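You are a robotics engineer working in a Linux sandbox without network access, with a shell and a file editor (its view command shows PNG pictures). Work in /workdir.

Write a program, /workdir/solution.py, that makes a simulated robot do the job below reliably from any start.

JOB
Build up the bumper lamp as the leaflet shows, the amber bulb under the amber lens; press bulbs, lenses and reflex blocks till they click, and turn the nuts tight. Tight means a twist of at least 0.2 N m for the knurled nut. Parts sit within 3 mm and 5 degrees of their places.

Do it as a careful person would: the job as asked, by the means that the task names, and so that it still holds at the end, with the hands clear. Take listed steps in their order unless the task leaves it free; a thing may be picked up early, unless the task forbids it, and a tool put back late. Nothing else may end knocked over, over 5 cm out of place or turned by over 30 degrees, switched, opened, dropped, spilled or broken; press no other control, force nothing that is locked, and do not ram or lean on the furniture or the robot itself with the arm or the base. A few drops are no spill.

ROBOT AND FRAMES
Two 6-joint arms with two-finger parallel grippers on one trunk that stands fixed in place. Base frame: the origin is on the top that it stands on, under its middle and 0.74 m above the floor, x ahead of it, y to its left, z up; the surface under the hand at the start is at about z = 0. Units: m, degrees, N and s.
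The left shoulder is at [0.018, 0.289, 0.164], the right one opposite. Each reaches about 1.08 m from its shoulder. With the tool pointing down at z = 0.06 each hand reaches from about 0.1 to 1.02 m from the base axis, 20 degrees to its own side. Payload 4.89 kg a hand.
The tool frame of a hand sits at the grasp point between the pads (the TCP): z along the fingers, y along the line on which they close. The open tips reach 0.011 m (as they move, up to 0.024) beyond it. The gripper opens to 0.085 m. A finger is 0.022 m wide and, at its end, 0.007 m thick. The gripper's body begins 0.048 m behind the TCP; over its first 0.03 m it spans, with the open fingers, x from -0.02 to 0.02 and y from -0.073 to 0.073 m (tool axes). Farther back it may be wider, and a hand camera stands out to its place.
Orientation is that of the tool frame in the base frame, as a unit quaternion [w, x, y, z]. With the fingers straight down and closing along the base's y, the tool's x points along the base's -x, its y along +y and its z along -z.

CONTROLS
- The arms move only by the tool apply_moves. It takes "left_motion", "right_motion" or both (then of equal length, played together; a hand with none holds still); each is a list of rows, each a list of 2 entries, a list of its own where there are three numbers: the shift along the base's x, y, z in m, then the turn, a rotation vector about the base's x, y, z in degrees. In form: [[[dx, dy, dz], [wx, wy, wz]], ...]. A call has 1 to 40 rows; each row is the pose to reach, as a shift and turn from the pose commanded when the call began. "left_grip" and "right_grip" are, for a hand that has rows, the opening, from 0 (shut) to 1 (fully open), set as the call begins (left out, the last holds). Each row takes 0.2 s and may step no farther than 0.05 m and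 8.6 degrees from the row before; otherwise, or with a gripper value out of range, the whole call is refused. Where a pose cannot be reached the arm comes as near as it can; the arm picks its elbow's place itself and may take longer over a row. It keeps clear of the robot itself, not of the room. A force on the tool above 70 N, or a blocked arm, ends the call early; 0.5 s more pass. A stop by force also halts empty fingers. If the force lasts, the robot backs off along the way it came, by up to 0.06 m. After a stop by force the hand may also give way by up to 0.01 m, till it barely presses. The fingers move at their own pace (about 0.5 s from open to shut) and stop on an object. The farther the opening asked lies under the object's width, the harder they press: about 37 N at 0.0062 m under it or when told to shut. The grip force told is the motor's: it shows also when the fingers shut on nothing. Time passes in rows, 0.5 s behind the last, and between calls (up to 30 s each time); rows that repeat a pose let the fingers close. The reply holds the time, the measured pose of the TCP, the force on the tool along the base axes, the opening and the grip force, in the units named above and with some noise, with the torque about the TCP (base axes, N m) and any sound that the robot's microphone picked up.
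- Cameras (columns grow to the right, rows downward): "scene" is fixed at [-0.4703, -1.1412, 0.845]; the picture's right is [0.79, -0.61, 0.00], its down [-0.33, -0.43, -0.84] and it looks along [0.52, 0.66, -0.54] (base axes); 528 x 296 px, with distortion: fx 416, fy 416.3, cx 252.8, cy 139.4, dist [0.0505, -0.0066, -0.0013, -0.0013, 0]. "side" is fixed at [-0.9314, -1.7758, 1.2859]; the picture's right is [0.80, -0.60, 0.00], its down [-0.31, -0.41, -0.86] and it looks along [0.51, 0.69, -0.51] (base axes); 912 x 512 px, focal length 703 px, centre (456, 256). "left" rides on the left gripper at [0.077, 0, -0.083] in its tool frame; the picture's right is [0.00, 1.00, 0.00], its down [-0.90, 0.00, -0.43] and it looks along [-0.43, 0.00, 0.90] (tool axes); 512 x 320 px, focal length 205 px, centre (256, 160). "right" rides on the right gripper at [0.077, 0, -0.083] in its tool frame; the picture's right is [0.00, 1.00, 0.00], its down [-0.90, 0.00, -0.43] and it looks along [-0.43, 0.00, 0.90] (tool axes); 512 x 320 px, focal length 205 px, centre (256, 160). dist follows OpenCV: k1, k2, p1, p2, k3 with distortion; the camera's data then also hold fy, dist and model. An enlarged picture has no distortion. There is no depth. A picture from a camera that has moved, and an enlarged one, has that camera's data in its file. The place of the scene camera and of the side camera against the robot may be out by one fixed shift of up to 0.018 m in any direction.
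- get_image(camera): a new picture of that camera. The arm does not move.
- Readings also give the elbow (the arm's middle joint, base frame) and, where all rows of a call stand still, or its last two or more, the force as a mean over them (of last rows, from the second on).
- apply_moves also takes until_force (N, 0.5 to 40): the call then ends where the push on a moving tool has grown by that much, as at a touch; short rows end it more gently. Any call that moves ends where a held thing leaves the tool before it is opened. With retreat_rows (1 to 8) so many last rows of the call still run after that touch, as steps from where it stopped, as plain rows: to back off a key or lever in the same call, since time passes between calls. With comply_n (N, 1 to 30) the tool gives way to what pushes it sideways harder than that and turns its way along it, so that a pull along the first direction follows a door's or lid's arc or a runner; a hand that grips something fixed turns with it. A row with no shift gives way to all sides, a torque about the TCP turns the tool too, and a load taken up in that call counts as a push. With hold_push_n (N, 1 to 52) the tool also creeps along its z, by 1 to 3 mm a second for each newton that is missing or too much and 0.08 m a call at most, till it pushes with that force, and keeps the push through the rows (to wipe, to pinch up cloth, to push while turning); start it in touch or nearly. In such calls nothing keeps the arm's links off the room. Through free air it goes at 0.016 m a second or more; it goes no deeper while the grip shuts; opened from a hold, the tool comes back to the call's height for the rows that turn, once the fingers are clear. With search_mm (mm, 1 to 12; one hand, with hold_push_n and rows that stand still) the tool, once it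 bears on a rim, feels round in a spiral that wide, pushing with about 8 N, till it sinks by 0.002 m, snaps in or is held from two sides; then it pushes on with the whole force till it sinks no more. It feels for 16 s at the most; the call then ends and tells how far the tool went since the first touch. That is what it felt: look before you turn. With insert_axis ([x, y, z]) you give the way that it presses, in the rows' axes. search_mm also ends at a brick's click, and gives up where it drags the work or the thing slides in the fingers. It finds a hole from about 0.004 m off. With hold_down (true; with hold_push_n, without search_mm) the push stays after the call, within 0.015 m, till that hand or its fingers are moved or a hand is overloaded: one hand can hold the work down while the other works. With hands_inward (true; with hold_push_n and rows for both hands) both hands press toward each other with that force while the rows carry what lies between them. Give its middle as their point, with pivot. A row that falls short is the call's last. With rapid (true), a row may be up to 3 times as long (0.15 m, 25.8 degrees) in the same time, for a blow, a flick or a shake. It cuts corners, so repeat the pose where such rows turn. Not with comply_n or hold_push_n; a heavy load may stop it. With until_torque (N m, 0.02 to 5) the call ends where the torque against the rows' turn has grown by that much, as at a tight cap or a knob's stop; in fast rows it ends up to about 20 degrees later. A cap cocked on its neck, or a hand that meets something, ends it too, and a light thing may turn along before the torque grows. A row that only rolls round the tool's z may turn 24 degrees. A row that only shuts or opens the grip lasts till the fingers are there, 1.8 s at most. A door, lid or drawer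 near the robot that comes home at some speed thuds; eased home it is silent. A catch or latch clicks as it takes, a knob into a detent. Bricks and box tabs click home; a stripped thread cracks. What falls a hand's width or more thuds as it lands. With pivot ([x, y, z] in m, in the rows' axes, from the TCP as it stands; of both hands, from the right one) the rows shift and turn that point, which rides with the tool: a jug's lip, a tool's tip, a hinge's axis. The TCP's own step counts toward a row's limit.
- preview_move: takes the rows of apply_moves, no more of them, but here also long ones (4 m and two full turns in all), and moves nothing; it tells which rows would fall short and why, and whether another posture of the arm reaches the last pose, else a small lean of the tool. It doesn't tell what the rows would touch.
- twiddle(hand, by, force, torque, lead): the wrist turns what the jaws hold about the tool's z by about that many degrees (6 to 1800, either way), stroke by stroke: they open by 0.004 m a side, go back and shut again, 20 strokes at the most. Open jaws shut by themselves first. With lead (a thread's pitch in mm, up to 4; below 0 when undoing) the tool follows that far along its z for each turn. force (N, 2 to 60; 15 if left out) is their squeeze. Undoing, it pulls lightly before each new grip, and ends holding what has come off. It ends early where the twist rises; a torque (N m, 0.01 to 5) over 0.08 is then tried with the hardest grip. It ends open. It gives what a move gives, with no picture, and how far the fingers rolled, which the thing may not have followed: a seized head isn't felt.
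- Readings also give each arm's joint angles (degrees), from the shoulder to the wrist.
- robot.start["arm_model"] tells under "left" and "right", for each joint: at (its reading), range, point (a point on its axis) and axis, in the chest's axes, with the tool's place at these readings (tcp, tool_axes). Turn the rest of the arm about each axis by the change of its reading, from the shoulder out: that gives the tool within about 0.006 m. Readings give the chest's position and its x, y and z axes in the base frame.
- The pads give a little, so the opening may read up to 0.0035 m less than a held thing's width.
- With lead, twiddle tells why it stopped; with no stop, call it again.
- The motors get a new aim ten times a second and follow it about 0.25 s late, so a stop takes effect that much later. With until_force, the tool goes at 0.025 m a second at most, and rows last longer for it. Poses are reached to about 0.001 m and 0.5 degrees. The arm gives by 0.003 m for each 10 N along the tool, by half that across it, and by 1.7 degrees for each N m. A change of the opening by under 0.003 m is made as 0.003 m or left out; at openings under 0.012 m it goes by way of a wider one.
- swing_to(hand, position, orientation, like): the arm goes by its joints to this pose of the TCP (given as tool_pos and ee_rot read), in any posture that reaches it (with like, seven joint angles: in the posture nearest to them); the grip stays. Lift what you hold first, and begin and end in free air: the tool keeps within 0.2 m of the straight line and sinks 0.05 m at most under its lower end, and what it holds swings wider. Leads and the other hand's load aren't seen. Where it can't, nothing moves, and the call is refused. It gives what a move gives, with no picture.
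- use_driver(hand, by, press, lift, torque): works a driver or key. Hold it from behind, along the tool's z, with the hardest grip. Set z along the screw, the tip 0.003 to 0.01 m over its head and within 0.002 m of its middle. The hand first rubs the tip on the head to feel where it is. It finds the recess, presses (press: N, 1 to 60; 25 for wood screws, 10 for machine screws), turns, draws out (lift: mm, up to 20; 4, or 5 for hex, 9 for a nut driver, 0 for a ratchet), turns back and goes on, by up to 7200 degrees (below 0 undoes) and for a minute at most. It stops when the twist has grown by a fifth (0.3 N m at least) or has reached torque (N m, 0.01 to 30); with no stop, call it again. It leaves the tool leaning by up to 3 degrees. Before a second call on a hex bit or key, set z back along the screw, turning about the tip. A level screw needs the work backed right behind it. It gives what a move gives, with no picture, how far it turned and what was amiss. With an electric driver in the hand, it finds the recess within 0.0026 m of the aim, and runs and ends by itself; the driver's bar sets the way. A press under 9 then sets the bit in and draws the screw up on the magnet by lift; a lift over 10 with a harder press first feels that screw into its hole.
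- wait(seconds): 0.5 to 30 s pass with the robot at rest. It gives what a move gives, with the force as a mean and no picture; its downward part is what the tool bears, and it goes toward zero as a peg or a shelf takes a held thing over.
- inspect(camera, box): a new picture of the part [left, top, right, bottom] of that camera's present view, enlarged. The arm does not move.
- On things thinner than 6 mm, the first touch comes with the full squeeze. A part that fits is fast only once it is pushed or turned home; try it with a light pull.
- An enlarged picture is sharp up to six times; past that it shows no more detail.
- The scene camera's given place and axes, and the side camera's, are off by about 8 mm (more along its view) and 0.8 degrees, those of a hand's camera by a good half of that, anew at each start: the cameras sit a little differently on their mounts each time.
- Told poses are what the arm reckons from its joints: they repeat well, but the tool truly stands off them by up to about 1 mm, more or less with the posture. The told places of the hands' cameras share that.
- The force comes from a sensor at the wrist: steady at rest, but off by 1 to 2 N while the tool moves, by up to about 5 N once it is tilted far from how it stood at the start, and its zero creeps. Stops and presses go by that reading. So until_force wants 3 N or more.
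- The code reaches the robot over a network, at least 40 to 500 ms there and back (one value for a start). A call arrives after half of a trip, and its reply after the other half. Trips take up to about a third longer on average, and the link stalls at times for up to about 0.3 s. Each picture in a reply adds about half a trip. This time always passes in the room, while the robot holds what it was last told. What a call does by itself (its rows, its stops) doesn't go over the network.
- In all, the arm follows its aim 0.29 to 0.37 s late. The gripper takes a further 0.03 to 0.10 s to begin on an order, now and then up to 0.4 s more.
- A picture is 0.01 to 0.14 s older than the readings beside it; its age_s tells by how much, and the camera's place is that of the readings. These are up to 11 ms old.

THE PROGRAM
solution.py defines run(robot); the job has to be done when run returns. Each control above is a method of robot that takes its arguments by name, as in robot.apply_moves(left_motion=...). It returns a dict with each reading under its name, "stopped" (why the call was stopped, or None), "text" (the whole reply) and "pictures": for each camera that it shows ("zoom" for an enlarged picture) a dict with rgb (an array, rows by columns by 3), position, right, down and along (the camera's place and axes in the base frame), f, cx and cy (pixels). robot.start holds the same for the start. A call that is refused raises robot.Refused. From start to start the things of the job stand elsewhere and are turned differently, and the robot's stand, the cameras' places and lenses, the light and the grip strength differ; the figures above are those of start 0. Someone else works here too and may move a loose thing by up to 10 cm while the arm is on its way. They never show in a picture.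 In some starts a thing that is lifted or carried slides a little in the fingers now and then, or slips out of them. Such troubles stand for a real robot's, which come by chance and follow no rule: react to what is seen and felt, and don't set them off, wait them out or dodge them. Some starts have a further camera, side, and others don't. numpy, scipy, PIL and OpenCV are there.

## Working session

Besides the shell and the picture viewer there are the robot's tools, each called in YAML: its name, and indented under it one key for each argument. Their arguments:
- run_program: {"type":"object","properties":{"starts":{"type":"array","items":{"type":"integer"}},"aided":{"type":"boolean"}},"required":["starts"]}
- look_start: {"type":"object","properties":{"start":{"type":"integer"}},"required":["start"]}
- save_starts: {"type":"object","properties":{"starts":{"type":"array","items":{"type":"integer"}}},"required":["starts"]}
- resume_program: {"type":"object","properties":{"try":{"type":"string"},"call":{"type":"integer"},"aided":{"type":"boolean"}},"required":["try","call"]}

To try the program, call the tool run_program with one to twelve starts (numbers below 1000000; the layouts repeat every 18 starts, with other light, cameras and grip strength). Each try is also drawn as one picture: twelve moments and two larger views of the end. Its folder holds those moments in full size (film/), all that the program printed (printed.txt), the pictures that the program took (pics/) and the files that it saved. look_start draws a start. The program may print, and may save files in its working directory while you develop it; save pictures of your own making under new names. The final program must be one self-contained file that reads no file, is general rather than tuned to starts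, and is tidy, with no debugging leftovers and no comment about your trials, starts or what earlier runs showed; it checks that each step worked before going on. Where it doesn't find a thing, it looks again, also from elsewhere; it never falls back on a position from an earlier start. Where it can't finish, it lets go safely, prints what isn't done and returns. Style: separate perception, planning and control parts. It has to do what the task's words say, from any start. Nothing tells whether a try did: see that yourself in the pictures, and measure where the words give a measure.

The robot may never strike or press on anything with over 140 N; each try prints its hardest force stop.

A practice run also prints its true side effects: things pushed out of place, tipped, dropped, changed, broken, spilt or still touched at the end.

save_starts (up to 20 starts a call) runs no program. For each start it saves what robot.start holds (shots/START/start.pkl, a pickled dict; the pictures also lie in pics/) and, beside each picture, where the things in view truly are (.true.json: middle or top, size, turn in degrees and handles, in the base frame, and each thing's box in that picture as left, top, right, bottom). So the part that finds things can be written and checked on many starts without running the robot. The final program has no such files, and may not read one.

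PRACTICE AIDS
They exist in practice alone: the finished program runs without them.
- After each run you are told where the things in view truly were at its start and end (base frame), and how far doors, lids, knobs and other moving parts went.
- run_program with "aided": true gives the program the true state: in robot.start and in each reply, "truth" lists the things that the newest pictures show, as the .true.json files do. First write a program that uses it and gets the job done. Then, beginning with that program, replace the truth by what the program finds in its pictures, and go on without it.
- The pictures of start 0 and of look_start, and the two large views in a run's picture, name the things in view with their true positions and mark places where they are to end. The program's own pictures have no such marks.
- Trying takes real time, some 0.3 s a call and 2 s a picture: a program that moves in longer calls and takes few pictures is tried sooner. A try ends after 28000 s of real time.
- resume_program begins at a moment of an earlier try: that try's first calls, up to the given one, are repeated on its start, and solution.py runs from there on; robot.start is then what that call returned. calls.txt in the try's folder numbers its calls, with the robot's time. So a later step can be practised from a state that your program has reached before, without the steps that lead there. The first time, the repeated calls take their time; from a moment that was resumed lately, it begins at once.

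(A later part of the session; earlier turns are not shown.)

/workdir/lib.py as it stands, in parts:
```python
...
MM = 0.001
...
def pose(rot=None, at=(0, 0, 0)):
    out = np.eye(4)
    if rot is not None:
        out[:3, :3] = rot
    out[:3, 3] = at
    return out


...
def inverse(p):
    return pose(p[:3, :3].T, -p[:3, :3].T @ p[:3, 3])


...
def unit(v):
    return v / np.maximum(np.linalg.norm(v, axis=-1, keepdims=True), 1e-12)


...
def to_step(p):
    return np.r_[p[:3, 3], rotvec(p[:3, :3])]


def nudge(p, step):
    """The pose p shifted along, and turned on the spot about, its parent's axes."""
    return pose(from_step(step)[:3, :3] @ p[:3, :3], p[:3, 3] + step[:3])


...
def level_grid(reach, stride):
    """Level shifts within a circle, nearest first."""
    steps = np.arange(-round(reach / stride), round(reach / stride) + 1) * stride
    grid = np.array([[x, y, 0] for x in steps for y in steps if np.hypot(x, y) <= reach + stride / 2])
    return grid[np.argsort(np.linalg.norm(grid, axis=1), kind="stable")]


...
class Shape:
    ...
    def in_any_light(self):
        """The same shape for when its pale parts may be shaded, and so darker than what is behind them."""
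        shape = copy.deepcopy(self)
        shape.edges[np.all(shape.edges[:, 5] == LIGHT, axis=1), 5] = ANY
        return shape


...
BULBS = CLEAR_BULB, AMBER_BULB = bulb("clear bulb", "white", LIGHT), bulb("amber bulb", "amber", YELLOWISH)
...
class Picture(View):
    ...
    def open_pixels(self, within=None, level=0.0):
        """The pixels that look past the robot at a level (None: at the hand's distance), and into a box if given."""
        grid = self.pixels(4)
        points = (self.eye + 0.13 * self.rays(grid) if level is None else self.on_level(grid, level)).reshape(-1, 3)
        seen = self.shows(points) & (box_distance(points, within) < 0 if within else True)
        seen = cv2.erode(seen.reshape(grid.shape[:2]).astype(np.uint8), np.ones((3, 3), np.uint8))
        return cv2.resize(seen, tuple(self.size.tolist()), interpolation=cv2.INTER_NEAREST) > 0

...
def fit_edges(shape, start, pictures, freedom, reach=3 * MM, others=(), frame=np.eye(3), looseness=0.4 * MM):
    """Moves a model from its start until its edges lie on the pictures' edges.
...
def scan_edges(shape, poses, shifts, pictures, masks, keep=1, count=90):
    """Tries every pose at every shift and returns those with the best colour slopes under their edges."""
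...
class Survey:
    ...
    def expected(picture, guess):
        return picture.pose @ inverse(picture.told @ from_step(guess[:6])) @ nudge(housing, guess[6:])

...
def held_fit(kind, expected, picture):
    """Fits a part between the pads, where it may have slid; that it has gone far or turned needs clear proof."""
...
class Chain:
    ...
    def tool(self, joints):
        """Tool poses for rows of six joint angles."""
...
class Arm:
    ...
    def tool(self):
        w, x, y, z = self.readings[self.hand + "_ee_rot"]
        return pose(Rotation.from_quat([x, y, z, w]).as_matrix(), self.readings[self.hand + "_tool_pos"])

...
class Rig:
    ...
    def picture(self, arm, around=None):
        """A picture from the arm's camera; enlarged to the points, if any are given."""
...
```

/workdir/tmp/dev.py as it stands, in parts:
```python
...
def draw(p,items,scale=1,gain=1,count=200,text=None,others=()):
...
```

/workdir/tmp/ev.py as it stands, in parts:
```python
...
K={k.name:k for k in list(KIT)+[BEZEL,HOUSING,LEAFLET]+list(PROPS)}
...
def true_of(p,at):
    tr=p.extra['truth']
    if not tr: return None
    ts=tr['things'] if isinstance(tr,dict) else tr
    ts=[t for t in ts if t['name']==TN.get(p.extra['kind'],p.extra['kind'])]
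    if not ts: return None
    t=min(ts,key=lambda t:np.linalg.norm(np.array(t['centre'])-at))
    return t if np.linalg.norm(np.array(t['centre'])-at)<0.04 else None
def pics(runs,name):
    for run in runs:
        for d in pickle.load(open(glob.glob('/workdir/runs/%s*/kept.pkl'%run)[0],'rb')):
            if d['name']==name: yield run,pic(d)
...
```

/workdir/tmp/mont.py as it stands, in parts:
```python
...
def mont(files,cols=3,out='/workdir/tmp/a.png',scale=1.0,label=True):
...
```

```bash
cd /workdir; cat src/25_edges.py src/50_world.py src/55_grasp.py; cat tmp/ev.py tmp/edit.py tmp/dev.py
```

```text
# ======================================================================================
# Perception: fitting a model's edges to pictures
# ======================================================================================

SWELL = 0.1 * MM  # by about so much do glare and shade make a thing look larger or smaller


def edge_points(shape, at, picture, count):
    """Evenly spread points on the edges that face the camera: (points, image normals pointing in, tones)."""
    start, end, first, second, inward, tone = shape.edges.transpose(1, 0, 2)
    eye = carry(inverse(at), picture.eye)
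    fronts = [np.sum((eye - start) * normal, axis=1) > 0 for normal in (first, second)]
    shown = np.nonzero((fronts[0] != fronts[1]) | (shape.creases & fronts[0]))[0]
    run = picture.project(carry(at, end[shown])) - picture.project(carry(at, start[shown]))
    if len(shown) == 0:
        return np.zeros((0, 3)), np.zeros((0, 2)), np.zeros((0, 3))
    lengths = np.linalg.norm(run, axis=1)
    total = np.cumsum(lengths)
    marks = (np.arange(count) + 0.5) / count * total[-1]
    index = np.searchsorted(total, marks)
    edge, t = shown[index], 1 - (total[index] - marks) / lengths[index]
    local = start[edge] + t[:, None] * (end - start)[edge]
    points = carry(at, local)
    normals = unit(run[index]) @ [[0, 1], [-1, 0]]
    inside = picture.project(carry(at, local + 1e-4 * inward[edge])) - picture.project(points)
    normals *= np.where(np.sum(inside * normals, axis=1) < 0, -1, 1)[:, None]
    keep = ~behind_solids(local, eye, shape.solids, 0.00015)
    return points[keep], normals[keep], tone[edge][keep]


def hue_apart(slopes, colours, brightness):
    """Colour slopes (..., 3) in which mere shading, even of a coloured face, comes out grey."""
    shading = slopes.mean(axis=-1, keepdims=True)
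    return shading + (slopes * colours.mean(axis=-1, keepdims=True) - colours * shading) / (1.5 * brightness + 20)


def contrast(slopes, tones):
    """How strongly colour slopes (..., 3) speak for edges of those tones."""
    return np.where(np.any(tones != 0, axis=-1), np.sum(slopes * tones, axis=-1),
                    0.7 * np.sqrt(np.mean(slopes ** 2, axis=-1)))


def look_up(image, pixels, border=cv2.BORDER_CONSTANT):
    flat = pixels.reshape(len(pixels), -1, 2).astype(np.float32)
    found = cv2.remap(image, flat, None, cv2.INTER_LINEAR, borderMode=border)
    return found.reshape(pixels.shape[:-1] + image.shape[2:])


def edge_offsets(picture, pixels, normals, tones, reach):
    """How far along each normal the picture's edge lies (pixels), and how clear it is (0 to 1)."""
    steps = np.arange(-int(reach) - 3, int(reach) + 4)
    across = normals @ [[0, 1], [-1, 0]]
    grid = (pixels[:, None, None] + steps[:, None, None] * normals[:, None, None]
            + np.array([-2, 0, 2])[:, None] * across[:, None, None])
    profile = look_up(picture.smooth, grid, cv2.BORDER_REPLICATE).mean(axis=2)
    slopes = hue_apart((profile[:, 2:] - profile[:, :-2]) / 2, profile[:, 1:-1], profile.mean(axis=(1, 2), keepdims=True))
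    strength = contrast(slopes, tones[:, None])
    before, middle, after = strength[:, :-2], strength[:, 1:-1], strength[:, 2:]
    peaks = np.where((middle >= before) & (middle > after), np.clip(middle, 0, None), 0)
    best = np.argmax(peaks ** 0.7 * np.exp(-(steps[2:-2] / (reach + 1)) ** 2), axis=1)
    rows = np.arange(len(pixels))
    b, m, a = before[rows, best], middle[rows, best], after[rows, best]
    fine = np.clip(0.5 * (a - b) / np.maximum(2 * m - a - b, 1e-6), -0.5, 0.5)
    peak = peaks[rows, best]
    return steps[2:-2][best] + fine, peak ** 2 / (peak ** 2 + 2.0 ** 2)


@dataclass
class Fit:
    """A fitted pose, the share of the visible edges that the pictures bear out, and how sure it is."""
    pose: np.ndarray
    score: float = 0.0
    seen: float = 0.0
    spread: np.ndarray = field(default_factory=lambda: np.eye(6))


def fit_edges(shape, start, pictures, freedom, reach=3 * MM, others=(), frame=np.eye(3), looseness=0.4 * MM):
    """Moves a model from its start until its edges lie on the pictures' edges.

    freedom tells how far the pose may be off: three shifts and three turns along the frame's axes.
    Where there are several pictures, each may be off on its own by about the looseness.
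    """
    axes = np.kron(np.eye(2), frame)
    size, count = 7 + 2 * len(pictures), 240
    prior = np.eye(size) / (looseness if len(pictures) > 1 else 1e-6) ** 2
    prior[:6, :6], prior[-1, -1] = axes @ np.diag(1 / np.square(freedom)) @ axes.T, 1 / SWELL ** 2
    at, slips, shrink, fit = start, np.zeros((len(pictures), 2)), 0.0, Fit(start)
    for span in np.r_[np.geomspace(reach, 0.5 * MM, 7), 0.4 * MM, 0.4 * MM]:
        rows, misses, weights, scales = [], [], [], []
        for k, picture in enumerate(pictures):
            points, normals, tones = edge_points(shape, at, picture, count)
            seen = picture.shows(points, others)
            if not seen.any():
                continue
            points, normals, tones = points[seen], normals[seen], tones[seen]
            scale, pixels = picture.scale(points)[:, None], picture.project(points)
            typical = float(np.median(scale))
            offsets, clear = edge_offsets(picture, pixels + (slips[k] + shrink * normals) * typical, normals, tones,
                                          max(2.0, span * typical))
            lean = -np.sum(normals * (pixels - picture.centre), axis=1) / picture.f
            pull = np.c_[normals, lean] @ picture.pose[:3, :3].T * scale
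            row = np.zeros((len(points), size))
            row[:, :6] = np.c_[pull, np.radians(np.cross(points - at[:3, 3], pull))]
            row[:, 6 + 2 * k:8 + 2 * k], row[:, -1] = normals * typical, typical
            rows.append(row), misses.append(offsets), weights.append(clear)
            scales.append(np.full(len(points), typical))
        if sum(map(len, rows)) < 12:
            return Fit(start)
        rows, misses, weights, scales = map(np.concatenate, (rows, misses, weights, scales))
        moved, change = np.r_[step_between(start, at), slips.ravel(), shrink], np.zeros(size)
        for narrowing in (1, 0.6, 0.4, 0.4):
            width = np.maximum(0.7, narrowing * span * scales)
            trust = weights / (1 + ((misses - rows @ change) / width) ** 2) ** 2 / (4 * width ** 2)
            normal = rows.T @ (rows * trust[:, None]) + prior
            change = np.linalg.solve(normal, rows.T @ (trust * misses) - prior @ moved)
        at, slips, shrink = nudge(at, change[:6]), slips + change[6:-1].reshape(-1, 2), shrink + change[-1]
        close = np.abs(misses - rows @ change) < np.maximum(1.0, 0.3 * MM * scales)
        fit = Fit(at, float(np.mean(weights * close)), len(rows) / count, np.linalg.inv(normal)[:6, :6])
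    return fit


def scan_edges(shape, poses, shifts, pictures, masks, keep=1, count=90):
    """Tries every pose at every shift and returns those with the best colour slopes under their edges."""
    scores, counts = np.zeros((2, len(poses), len(shifts)))
    for picture, mask in zip(pictures, masks):
        scale = picture.f / np.linalg.norm(poses[0][:3, 3] - picture.eye)
        blur = max(0.8, 0.6 * np.linalg.norm(shifts[1]) * scale)
        image = cv2.GaussianBlur(picture.smooth, (0, 0), blur)
        slopes = [hue_apart(slope, image, image.mean(axis=2, keepdims=True)) for slope in np.gradient(image, axis=(1, 0))]
        slopes, mask = np.concatenate(slopes, axis=2) * blur, mask.astype(np.float32)
        for k, at in enumerate(poses):
            points, normals, tones = edge_points(shape, at, picture, count)
            if len(points) == 0:
                continue
            pixels = picture.project(points[:, None] + shifts)
            found, weights = look_up(slopes, pixels), look_up(mask, pixels)
            across = found[..., :3] * normals[:, None, :1] + found[..., 3:] * normals[:, None, 1:]
            strength = contrast(across, tones[:, None])
            scores[k] += np.sum(weights * strength / (np.abs(strength) + 6), axis=0)
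            counts[k] += weights.sum(axis=0)
    scores /= counts + 0.3 * count * np.sqrt(len(pictures))
    return [shift(shifts[np.argmax(scores[k])]) @ poses[k] for k in np.argsort(-scores.max(axis=1))[:keep]]


class World:
    """What is known of the work station."""

    def __init__(self):
        self.things = []
        self.housing, self.bay_colours = None, []
        self.first_pictures, self.first_things = [], []  # how it all looked and lay before the work began
        self.unexplored = [(shift(0.62, 0, 0.135), np.array([0.24, 1.2, 0.135])),
                           (shift(0.3, 0, 0), np.array([0.5, 1.2, 0.06]))]

    def bench(self):
        """The bench top as a box; the housing is bolted to its middle."""
        if self.housing is None:
            return shift(0.3, 0, 0), np.array([0.32, 0.55, 0.1])
        return self.housing.pose @ shift(0, -0.075, 0), np.array([0.79, 0.385, 0.1])

    def over_housing(self):
        return self.housing.pose, np.array([0.19, 0.05, 0.15])

    def walls(self):
        """The wall behind the bench and the tall stock along it."""
        wall = shift(0.66, 0, 0) @ turn(Z, 90) if self.housing is None else self.housing.pose @ shift(0, -0.46, 0)
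        return [(wall @ shift(0, -0.1, 0), np.array([1.2, 0.1, 0.62])), (wall, np.array([1.2, 0.082, 0.21]))]

    def in_stock(self, point):
        return min(box_distance(point, box) for box in self.walls()) < 0.01

    def boxes(self, without=()):
        """Everything to keep clear of."""
        return self.walls() + self.unexplored + [box for thing in self.others(*without) for box in thing.boxes()]

    def others(self, *things):
        return [thing for thing in self.things if thing not in things]

    def loose(self, kind):
        return [thing for thing in self.things if thing.kind is kind and not thing.fitted]

    def small_kinds(self):
        """The kinds of small parts that may still lie about."""
        return [kind for kind in KIT if kind is not BEZEL and (self.loose(kind) or kind in self.missing())]

    def add(self, thing):
        """Notes a part that was found. If it is one too many of its kind, one that lay near there has moved."""
        if thing.kind not in self.missing():
            old = min(self.loose(thing.kind), key=lambda old: np.linalg.norm(old.at - thing.at))
            if np.linalg.norm(old.at - thing.at) > 0.16:
                return
            self.things.remove(old)
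        self.things.append(thing)

    def missing(self):
        return [kind for kind, count in KIT.items() if sum(thing.kind is kind for thing in self.things) < count]


def viewpoint(point, distance, yaw, pitch):
    """The tool pose whose camera sees a point from that far, looking along yaw and pitch from straight down."""
    tool = tool_at([0, 0, 0], yaw, 17.5 - pitch)
    camera = tool @ CAMERA_MOUNT @ turn(X, 8)
    return shift(point - distance * camera[:3, 2] - camera[:3, 3]) @ tool


# ======================================================================================
# Planning: grasps, and setting a part down on the way to take it anew
# ======================================================================================

FINGER_PLAY, TIGHT_PLAY, HOVER, SAG = 0.006, 0.003, 0.05, 0.012
SLANTS = [quarter + slant for quarter in (0, 90, 180, 270) for slant in (0, 20, 35, 40, 45, 50, 55, 70)]


@dataclass(eq=False)
class Grasp:
    """The tool's pose in the part's frame, the width between the pads, and how poor the hold is."""
    tool: np.ndarray
    width: float
    cost: float = 0.0
    play: float = FINGER_PLAY

    @property
    def opening(self):
        return min(FULL_OPENING, self.width + 2 * self.play)

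    @property
    def from_top(self):
        return self.tool[2, 2] < -0.96


@dataclass(eq=False)
class Seat:
    """A place in the housing, x along it in millimetres, and the kind of part that goes there."""
    kind: Kind
    x: float

    def poses(self, housing):
        """The part's poses when it is home; they differ by the part's symmetry."""
        home = housing @ shift(self.x * MM, 0, FITTINGS[self.kind].height * MM)
        return [home @ turn(Z, yaw) for yaw in range(0, 360, 30 if self.kind is NUT else 180)]

    def goals(self, housing):
        """Where the hand may let go of the part, each pose with its cost."""
        return [(raised(home, short * MM), 0.3 * k) for home in self.poses(housing)
                for k, short in enumerate(FITTINGS[self.kind].let_go)]


@dataclass
class Leg:
    """One carry: an arm takes the part by a grasp to a place, which is its seat or a spot on the bench."""
    arm: "Arm"
    grasp: Grasp
    place: np.ndarray
    final: bool
    cost: float


def withdrawn(tools, distance):
    """Tool poses moved off a part: as nearly upwards as the pads' faces allow."""
    closing, out = tools[..., :3, 1], np.array(tools)
    out[..., :3, 3] += distance * unit(Z - closing * closing[..., 2:])
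    return out


def both_ways(tips, approach, closing, width, cost=0.0):
    """The two grasps that bring the fingertips' middle to a point."""
    return [Grasp(pose(np.c_[np.cross(y, approach), y, approach], tips - fingertip(width) * approach), width, cost)
            for y in (closing, -closing)]


def bulb_grasps(thing):
    """By the glass, with the pads upright as the bulb lies and the fingers leaning towards its dome."""
    up, grasps = upper_side(thing.pose), []
    for slant in (-55, -45, -35, -20, 0, 20, 35, 40, 45, 50, 55, 60, 70, 90):
        sin, cos = np.sin(np.radians(slant)), np.cos(np.radians(slant))
        tips = np.clip(PAD_HALF_WIDTH * abs(sin) - 0.0082, -0.006, 0.001) * up
        grasps += both_ways(tips + (0.0075 - 0.003 * sin) * Z, -sin * Z - cos * up, np.cross(Z, up), 0.02)
        grasps += both_ways(tips, sin * np.cross(Z, up) - cos * up, Z, 0.042, 5)
    return grasps


def nut_grasps(thing):
    grasps = []
    for across in ring(1, 0, 12) if abs(thing.pose[2, 2]) > 0.96 else [upper_side(thing.pose)]:
        for slant in (0, 20, 40, 45, 50, 90):
            sin, cos = np.sin(np.radians(slant)), np.cos(np.radians(slant))
            tips = (PAD_HALF_WIDTH * sin - 0.004) * cos * Z
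            grasps += both_ways(tips, sin * -across - cos * Z, np.cross(Z, across), 0.0255, slant / 40)
    return grasps


def bezel_grasps():
    """Across the frame or else by one rail; so far from the middle that the camera sees the window's end."""
    across = [both_ways(np.array([x, 0, -0.003]), -Z, Y, 0.058, (x / 0.04) ** 2) for x in (0.035, 0.06, 0.09)]
    rails = [both_ways(np.array([0.035, y, -0.003]), -Z, Y, 0.0065, 3) for y in (-0.0257, 0.0257)]
    outward = [grasp for pair in across + rails for grasp in pair if grasp.tool[0, 0] > 0]
    return outward + [Grasp(turn(Z, 180) @ grasp.tool, grasp.width, grasp.cost) for grasp in outward]


def grasps_for(thing):
    kind = thing.kind
    if kind in BULBS:
        return bulb_grasps(thing)
    if kind is NUT:
        return nut_grasps(thing)
    if kind is BEZEL:
        return bezel_grasps()
    grasps = []
    for closing, width in zip(np.eye(3), 2 * kind.half):
        for slant in SLANTS:
            approach = turn(closing, slant)[:3, :3] @ np.roll(closing, 1)
            grasps += both_ways(np.zeros(3), approach, closing, width, 0.3 * bool(slant % 90))
    if kind is REFLECTOR:
        grasps += both_ways(-0.0015 * Z, -Z, Y, 0.035, -0.3)
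    if kind is BLOCK:
        grasps += [grasp for x in (-0.005, 0.005) for grasp in both_ways(x * X + 0.001 * Z, -Z, Y, 0.0432)]
    return grasps


def tight_grasps(thing):
    """Shallower and off-centre grasps with little play, for a part that lies close to other things."""
    size = np.median(thing.kind.half)
    offsets = [(0, 0), (0, 0.35)] + [(side, back) for side in (-0.45, 0.45) for back in (0, 0.35)]
    return [Grasp(grasp.tool @ shift(side * size, 0, -back * size), grasp.width, grasp.cost + 3 + abs(side) + 2 * back,
                  TIGHT_PLAY)
            for grasp in grasps_for(thing) if (thing.pose @ grasp.tool)[2, 2] < -0.45 for side, back in offsets]


def load_balls(kind, grasp):
    """Balls in the tool frame that make up a held part, also for when it slides down between the pads."""
    radius, points = 0.003, []
    for at, half in kind.boxes:
        ticks = [np.linspace(radius - h, h - radius, int(2 * h / 0.02) + 2) for h in half]
        points.append(carry(inverse(grasp.tool) @ at, list(itertools.product(*ticks))))
    points = np.concatenate(points)
    return np.pad(np.r_[points, points + SAG * Z], ((0, 0), (0, 1)), constant_values=radius)


def low_camera(tools):
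    """The cost of taking a part with the camera on the hand's low side, from where it judges poorly."""
    return 3 * np.clip(-tools[..., 2, 0], 0, 1)


class Planner:
    """Finds the cheapest chains of carries that bring a part to its seat."""

    EXTRA_CARRY, DEAR_CARRY = 8.0, 14.0

    def __init__(self, rig):
        self.rig, self.world = rig, rig.world

    def costs(self, thing, places, grasps, least=0.004):
        """How awkward each (arm, place, grasp) is; infinite where it cannot be done."""
        tools = np.array(places)[:, None] @ [grasp.tool for grasp in grasps]
        openings = np.array([grasp.opening for grasp in grasps])
        lean, tip = np.degrees(np.arccos(np.clip(-tools[..., 2, 2], -1, 1))), np.abs(tools[..., 2, 1])
        own = (lean / 45) ** 2 + 10 * tip ** 2 + [grasp.cost for grasp in grasps]
        costs = np.tile(np.where((lean < 62) & (tip < 0.75), own, np.inf), (2, 1, 1))
        for arm, table in zip(self.rig.arms, costs):
            space = self.rig.space(arm, [thing])
            for opening, height in itertools.product(np.unique(openings), (0.003, HOVER)):
                balls = hand_balls(opening)
                balls[balls[:, 3] > 0.005, 3] += 0.003
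                chosen = np.isfinite(table) & (openings == opening)
                things, robot = space.room(withdrawn(tools[chosen], height), balls)
                table[chosen] += np.where((things > 0) & (robot > least),
                                          20 * np.exp(-things / 0.002) + 4 * np.exp(-robot / 0.005), np.inf)
            table += 1.5 * np.linalg.norm(tools[..., :2, 3] - arm.chain.base[:2], axis=-1) ** 2
        return costs

    def spots(self, thing, count):
        """Roomy places on the bench: towards the housing, between the arms, and beside the part."""
        grid = MAP_POINTS[::5, ::5].reshape(-1, 3) + 0.005 * Z
        grid = grid[box_distance(grid, self.world.bench()) < -0.06]
        room = np.min([box_distance(grid, box) for box in self.world.boxes([thing])], axis=0)
        room -= np.hypot(*thing.kind.half[:2])
        feet = np.min([np.linalg.norm(grid[:, :2] - arm.chain.base[:2], axis=1) for arm in self.rig.arms], axis=0)
        feet = np.minimum(feet, np.linalg.norm(grid[:, :2], axis=1) + 0.1)
        merit = np.where(room > 0.015, 8 * np.minimum(room, 0.07) + 3 * np.minimum(feet, 0.3), -np.inf)
        housing, between = self.world.housing.at, np.array([0.3, 0, 0])
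        spots = []
        for anchor in ((thing.at + housing) / 2, between, thing.at, between, housing)[:count]:
            if np.isfinite(merit.max()):
                spots.append(grid[np.argmax(merit - 1.5 * np.linalg.norm(grid - anchor, axis=1))] * [1, 1, 0])
                merit[np.linalg.norm(grid - spots[-1], axis=1) < 0.1] = -np.inf
        return spots

    def stops(self, thing, count):
        """Poses in which the part can be left on the bench."""
        kind, rests = thing.kind, [laid_flat(thing.kind, thing.pose)]
        if kind not in BULBS and rests[0][2, 2] < 0.9:
            rests.append(shift(kind.half[2] * Z))
        if kind not in BULBS and (thing.pose[2, 2] < -0.5 or np.abs(thing.pose[2, :3]).max() < 0.9):
            rests += [rest @ turn(Z, flip) for rest in kind.rests[1:3] for flip in (0, 180)]
        return [shift(spot) @ turn(Z, yaw) @ rest
                for spot in self.spots(thing, count) for rest in rests for yaw in range(0, 360, 30)]

    def leg_to_bench(self, arm, thing, grasp):
        """The easiest carry that gets a held part out of the hand."""
        stops = self.stops(thing, 5)
        costs = self.costs(thing, stops, [grasp])[self.rig.arms.index(arm), :, 0] if stops else [np.inf]
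        if np.isinf(min(costs)):
            raise NoWay(f"there is no room for the {thing.kind.name}")
        return Leg(arm, grasp, stops[np.argmin(costs)], False, min(costs))

    def fits_there(self, arm, thing, place, grasp):
        return np.isfinite(self.costs(thing, [place], [grasp])[self.rig.arms.index(arm)]).all()

    def top_touches(self, thing):
        """(arm, tool pose) for the ways to put shut fingertips on a part in its seat, the best first."""
        top = thing.kind.half[2] * Z
        grasps = [grasp for closing in ring(1, 0, 8)[:4] for grasp in both_ways(top, -Z, closing, 0.0)]
        costs = self.costs(thing, [thing.pose], grasps)[:, 0]
        costs += [[2.0 * (arm is not self.rig.working)] for arm in self.rig.arms]
        return [(self.rig.arms[a], thing.pose @ grasps[g].tool)
                for a, g in sorted(zip(*np.nonzero(np.isfinite(costs))), key=lambda index: costs[index])]

    def best_leg(self, thing, seat, held=None, by_bench=False):
        """The first carry of the best way to the seat, or None. held is the arm and the grasp that hold the part."""
        if held:
            first = np.array([[0.0 if arm is held[0] else np.inf] for arm in self.rig.arms])
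            return self._best_leg(thing, seat, [held[1]], first, by_bench)
        legs = []
        for grasps in (grasps_for(thing), tight_grasps(thing)):
            if grasps and all(leg.cost > 3 * self.EXTRA_CARRY for leg in legs):
                first = self.costs(thing, [thing.pose], grasps, -0.025)[:, 0]
                first += low_camera(thing.pose @ [grasp.tool for grasp in grasps])
                chosen = np.argsort(first.min(axis=0))[:min(200, np.isfinite(first).any(axis=0).sum())]
                leg = len(chosen) and self._best_leg(thing, seat, [grasps[g] for g in chosen], first[:, chosen], by_bench)
                legs += [leg] if leg else []
        return min(legs, key=lambda leg: leg.cost, default=None)

    def _best_leg(self, thing, seat, starts, first, by_bench):
        """first holds the cost for each arm of having the part in each of the starting grasps."""
        places, extra = map(list, zip(*seat.goals(self.world.housing.pose)))
        seat_count = len(places)

        def seating(grasps):
            costs = self.costs(thing, places[:seat_count], grasps) + np.array(extra)[:, None]
            return costs + [0 if grasp.from_top or thing.kind in BULBS else np.inf for grasp in grasps]

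        totals = direct = first[:, None] + seating(starts) + (np.inf if by_bench else 0)
        for count, enough in ((2, self.DEAR_CARRY), (5, np.inf)):
            if totals.min() < enough or not (stops := self.stops(thing, count)):
                break
            grasps = grasps_for(thing)
            there, final = self.costs(thing, stops, grasps), seating(grasps).min(axis=1, keepdims=True)
            taking = there + low_camera(np.array(stops)[:, None] @ [grasp.tool for grasp in grasps])
            detour = np.linalg.norm(np.array(stops)[:, :3, 3] - thing.at, axis=1) + self.EXTRA_CARRY
            onward = final
            for _ in range(3):
                rest = (taking + onward).min(axis=(0, 2)) + detour
                onward = np.minimum(final, (there + rest[:, None]).min(axis=1, keepdims=True))
            places = places[:seat_count] + stops
            totals = np.concatenate([direct, first[:, None] + self.costs(thing, stops, starts) + rest[:, None]], axis=1)
        a, p, g = np.unravel_index(np.argmin(totals), totals.shape)
        return Leg(self.rig.arms[a], starts[g], places[p], p < seat_count, totals.min()) if totals.min() < np.inf else None
from dev import *
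K={k.name:k for k in list(KIT)+[BEZEL,HOUSING,LEAFLET]+list(PROPS)}
TN={'reflector':'chrome reflector','bezel':'lamp bezel','white lens':'white lamp lens','red lens':'red lamp lens','amber lens':'amber lamp lens','reflex block':'red reflex block','nut':'knurled nut'}
def true_of(p,at):
    tr=p.extra['truth']
    if not tr: return None
    ts=tr['things'] if isinstance(tr,dict) else tr
    ts=[t for t in ts if t['name']==TN.get(p.extra['kind'],p.extra['kind'])]
    if not ts: return None
    t=min(ts,key=lambda t:np.linalg.norm(np.array(t['centre'])-at))
    return t if np.linalg.norm(np.array(t['centre'])-at)<0.04 else None
def pics(runs,name):
    for run in runs:
        for d in pickle.load(open(glob.glob('/workdir/runs/%s*/kept.pkl'%run)[0],'rb')):
            if d['name']==name: yield run,pic(d)
def known(p): return [Thing(K[n],a) for n,a in p.extra.get('known',[])]
RUNS=['021_start1','022_start3','022_start4','022_start8']
def sub(path, old, new, count=1):
    path='/workdir/'+path
    t=open(path).read()
    assert old in t, (path, old[:80])
    open(path,'w').write(t.replace(old,new,count))
def between(path, start, end, new):
    path='/workdir/'+path
    t=open(path).read(); a=t.index(start); b=t.index(end,a) if end else len(t)
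    open(path,'w').write(t[:a]+new+t[b:])
import sys,pickle,glob,time; sys.path[:0]=['/workdir','/workdir/tmp']
from lib import *
import lib
from mont import mont
np.set_printoptions(precision=2,suppress=True,linewidth=200)
U=np.array([1e3,1e3,1e3,1,1,1])
def pic(d,fix=None):
    t=d['told']
    p=Picture(dict(rgb=d['rgb'],right=t[:3,0],down=t[:3,1],along=t[:3,2],position=t[:3,3],f=d['f'],cx=d['centre'][0]+.5,cy=d['centre'][1]+.5),np.eye(4),d['hand'],d['tool'],d['opening'],d['rods'])
    p.pose=d['pose'] if fix is None else p.told@fix
    p.name=d.get('name'); p.extra=d
    return p
def load(f,fix=None): return [pic(d,None if fix is None else fix[d['hand']]) for d in pickle.load(open(f,'rb'))]
def draw(p,items,scale=1,gain=1,count=200,text=None,others=()):
    im=np.clip(p.rgb[:,:,::-1]*float(gain),0,255).astype(np.uint8)
    if scale!=1: im=cv2.resize(im,None,fx=scale,fy=scale,interpolation=cv2.INTER_CUBIC)
    im=np.ascontiguousarray(im)
    for sh,at in items:
        pts,n,t=edge_points(sh,at,p,count); pts=pts[p.shows(pts,others)]
        for u in p.project(pts): cv2.circle(im,tuple((((u+.5)*scale-.5)*16).round().astype(int).tolist()),12,(0,255,0),-1,cv2.LINE_AA,4)
    if text: cv2.putText(im,text,(3,14),0,0.5,(0,255,255),1)
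    return im
```

```bash
cd /workdir/tmp; cat > t6.py <<'E'
from ev import *
ims=[]
for run,p in pics(['021_start1','022_start3'],'held'):
    if (run,p.extra['call']) in (('021_start1',243),('021_start1',449),('022_start3',553)):
        k=K[p.extra['kind']]
        f=held_fit(k,p.extra['start'],p)
        print(run,p.extra['call'],f.score,f.seen)
        ims+= [draw(p,[(k.shape,p.extra['start'])],text='expected'),draw(p,[(k.shape,f.pose)],text='fit %.2f'%f.score)]
mont(ims,2) if True else 0
E
cat mont.py; python3 t6.py
```

```text
import sys,cv2,numpy as np,os
def mont(files,cols=3,out='/workdir/tmp/a.png',scale=1.0,label=True):
    ims=[]
    for f in files:
        im=cv2.imread(f) if isinstance(f,str) else f
        if scale!=1: im=cv2.resize(im,None,fx=scale,fy=scale,interpolation=cv2.INTER_CUBIC if scale>1 else cv2.INTER_AREA)
        if label and isinstance(f,str): cv2.putText(im,os.path.basename(f)[:-4],(3,14),0,0.5,(0,255,255),1)
        ims.append(im)
    H=max(i.shape[0] for i in ims);W=max(i.shape[1] for i in ims)
    rows=(len(ims)+cols-1)//cols
    o=np.zeros((rows*H,cols*W,3),np.uint8)
    for k,i in enumerate(ims): o[k//cols*H:k//cols*H+i.shape[0],k%cols*W:k%cols*W+i.shape[1]]=i
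    cv2.imwrite(out,o)
if __name__=='__main__':
    mont(sys.argv[4:],int(sys.argv[2]),sys.argv[1],float(sys.argv[3]))
021_start1 243 0.8745208106806247 0.6291666666666667
021_start1 449 0.5376227370531207 0.7375
022_start3 553 0.8226112308347956 0.44166666666666665
```

View /workdir/tmp/a.png

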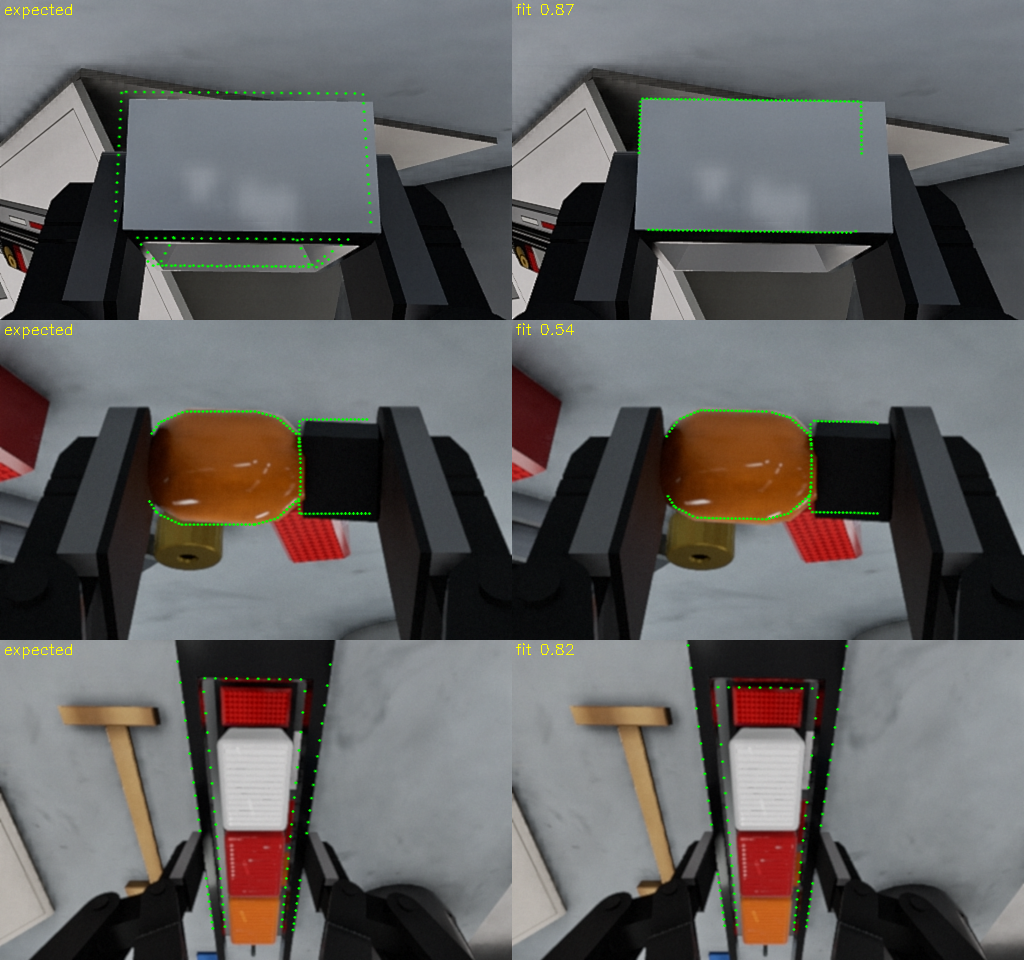

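```bash
cd /workdir/tmp; cat > t6.py <<'E'
from ev import *
ims=[]
def stages(kind, expected, picture):
    shape, axes, mask, roll = kind.shape.in_any_light(), picture.tool[:3, :3], picture.open_pixels(level=None), 0.0
    if kind in BULBS and abs(axes[:, 1] @ expected[:3, 2]) < 0.5:
        across = unit(np.cross(axes[:, 1], expected[:3, 2]))
        axes, roll = np.c_[across, axes[:, 1], np.cross(across, axes[:, 1])], 4.0
    def fitted(reach, angles, give, turning):
        shifts = level_grid(reach, 0.0015)[:, [0, 2, 1]] @ axes.T
        shifts = shifts[shifts @ picture.tool[:3, 2] > -0.006]
        poses = [nudge(expected, np.r_[0, 0, 0, angle * axes[:, 1]]) for angle in angles]
        starts = [expected] + scan_edges(shape, poses, shifts, [picture], [mask], keep=2)
        freedom = [0.003, 0.0007, 0.003, give, turning, give + roll]
        return [fit_edges(shape, at, [picture], freedom, 2 * MM, frame=axes) for at in starts]
    return fitted(0.009, [0], 0.3, 0.1), fitted(0.027, [0], 0.3, 0.1), fitted(0.018, range(-28, 29, 4), 1, 5)
for run,p in pics(['021_start1','022_start3'],'held'):
    if (run,p.extra['call']) in (('021_start1',243),('021_start1',449),('022_start3',553)):
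        k=K[p.extra['kind']]; t=true_of(p,p.extra['start'][:3,3]); print(t, 'gravity in tool',-p.tool[2,:3])
        for fs in stages(k,p.extra['start'],p):
            for f in fs:
                print(run,p.extra['call'],'%.2f %.2f'%(f.score,f.seen),((f.pose[:3,3]-t['centre'])@p.tool[:3,:3]*1e3).round(1),(to_step(inverse(p.tool)@f.pose@inverse(p.extra['start'])@p.tool)*U).round(1))
                if p.extra['call']==243: ims.append(draw(p,[(k.shape,f.pose)],text='fit %.2f'%f.score))
            print()
mont(ims,3)
E
python3 t6.py; grep -n -B12 -A6 "#243" ../runs/021_start1*/log.txt | cut -c1-200
```

```text
{'name': 'chrome reflector', 'centre': [0.48, 0.4, 0.061], 'size': [0.052, 0.035, 0.02], 'yaw': -60.0, 'tilt': 0, 'foot_top_z': [0.051, 0.071]} gravity in tool [0.71 0.   0.71]
021_start1 243 0.70 0.67 [-0.9  0.9  0.7] [-1.1  1.  -0.3 -0.1 -0.   0.1]
021_start1 243 0.68 0.66 [-1.   0.9  0.7] [-1.1  1.  -0.3 -0.1 -0.   0.1]

021_start1 243 0.70 0.67 [-0.9  0.9  0.7] [-1.1  1.  -0.3 -0.1 -0.   0.1]
021_start1 243 0.68 0.66 [-1.   0.9  0.7] [-1.1  1.  -0.3 -0.1 -0.   0.1]

021_start1 243 0.78 0.67 [-2.1  0.6  2.4] [-2.   0.6  1.4 -0.2 -0.8  0.3]
021_start1 243 0.87 0.63 [-2.9 -0.4 14.5] [-7.8 -0.4 14.  -0.2 11.6  0.2]
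021_start1 243 0.86 0.62 [-4.5 -0.5 14. ] [-7.9 -0.4 13.3 -0.3  7.9  0.2]

{'name': 'amber bulb', 'centre': [0.259, -0.2, 0.06], 'size': [0.02, 0.02, 0.042], 'yaw': -52.0, 'tilt': 96, 'foot_top_z': [0.044, 0.076]} gravity in tool [ 0.39 -0.    0.92]
021_start1 449 0.41 0.75 [ 0.1 -0.  -0.3] [ 0.1  0.3  0.  -0.1  0.   0.1]
021_start1 449 0.37 0.74 [-3.  -0.3  4.3] [-3.  -0.   4.6 -0.1  0.   0.1]

021_start1 449 0.41 0.75 [ 0.1 -0.  -0.3] [ 0.1  0.3  0.  -0.1  0.   0.1]
021_start1 449 0.37 0.74 [-3.  -0.3  4.3] [-3.  -0.   4.6 -0.1  0.   0.1]

021_start1 449 0.53 0.76 [-0.7  0.1  0.6] [-1.3  0.1  0.8 -0.9  1.8  1. ]
021_start1 449 0.49 0.76 [-3.3  0.2  4.1] [  1.    0.4   5.3  -0.7 -13.6   1.7]
021_start1 449 0.54 0.74 [-3.7 -0.2  5. ] [  3.6   0.1   7.5  -0.4 -24.1   1.3]

{'name': 'lamp bezel', 'centre': [0.25, 0.25, 0.094], 'size': [0.336, 0.058, 0.012], 'yaw': 90.0, 'tilt': 4, 'foot_top_z': [0.085, 0.103]} gravity in tool [-0. -0.  1.]
022_start3 553 0.80 0.45 [-0.1  0.7 -0.3] [ 0.1  0.5 -0.7  0.  -0.   0. ]
022_start3 553 0.82 0.44 [-3.7  0.7 -0.4] [-3.5  0.4 -0.8  0.  -0.   0. ]

022_start3 553 0.80 0.45 [-0.1  0.7 -0.3] [ 0.1  0.5 -0.7  0.  -0.   0. ]
022_start3 553 0.82 0.44 [-3.7  0.7 -0.4] [-3.5  0.4 -0.8  0.  -0.   0. ]

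022_start3 553 0.81 0.45 [-0.1  0.5 -1.2] [ 0.3  0.4 -1.3  0.3 -0.4  0.1]
022_start3 553 0.79 0.44 [-3.7  0.5 -1.4] [-3.3  0.4 -1.4  0.3 -0.5  0.1]
022_start3 553 0.70 0.45 [-0.1  0.8  0.2] [ 0.   0.6 -0.3  0.1  0.3 -0. ]

122- 714 #213 leg reflector (right False 25.73 0.006 [-16.4 0.0 -16.4 0.0 45.0 0.0] [260.0 -200.0 25.8 23.5 87.8 -23.5])
123- 751 #218 refit reflector 0.6974 1 [-0.9 -1.0 -0.2 -1.2 6.5 0.1]
124- 777 #218 leg reflector (left False 24.48 0.006 [-17.8 0.0 -14.9 0.0 50.0 0.0] [480.0 400.0 25.8 90.7 52.4 -90.7])
125- 813 #224 refit reflector 0.6884 1 [0.9 1.1 -0.4 0.0 -0.0 0.0]
126- 815 #226 down True [-0.0 -0.1 1.5 -0.0 -0.2 0.1]
127- 818 #227 shut 0.0352 0.035
128- 827 #230 in hand 0.5427 0.7125 [-0.9 -0.8 0.8 -0.1 0.0 0.1]
129- 834 #233 set down True [0.1 0.2 1.3 -0.0 0.3 0.1]
130- 840 #235 leg reflector (left False 11.97 0.006 [-16.4 0.0 16.4 0.0 135.0 0.0] [480.0 400.0 10.2 0.0 0.0 -60.0])
131- 846 #237 refit reflector 0.6988 0.6958 [0.5 -1.4 -0.1 0.0 -0.1 0.4]
132- 849 #239 down False [0.1 0.2 -0.0 -0.1 -0.3 0.1]
133- 850 #240 shut 0.0347 0.035
134: 859 #243 in hand 0.7815 0.6583 [-0.7 1.1 -0.9 -0.0 0.0 0.1]
135- 866 #246 set down True [0.1 0.6 0.3 -0.0 -0.0 0.3]
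136- 869 #248 leg reflector (left True 0.409 0.006 [0.0 0.0 21.7 180.0 0.0 0.0] [250.7 214.3 34.7 0.1 0.1 89.9])
137- 875 #251 refit reflector 0.802 1 [0.2 -0.1 0.6 0.1 0.1 0.1]
138- 878 #253 down False [-0.0 -0.2 0.4 0.3 -0.3 -0.2]
139- 880 #254 shut 0.0352 0.035
140- 893 #258 in hand 0.8099 0.8875 [0.8 0.9 0.1 -0.1 0.0 0.2]
```

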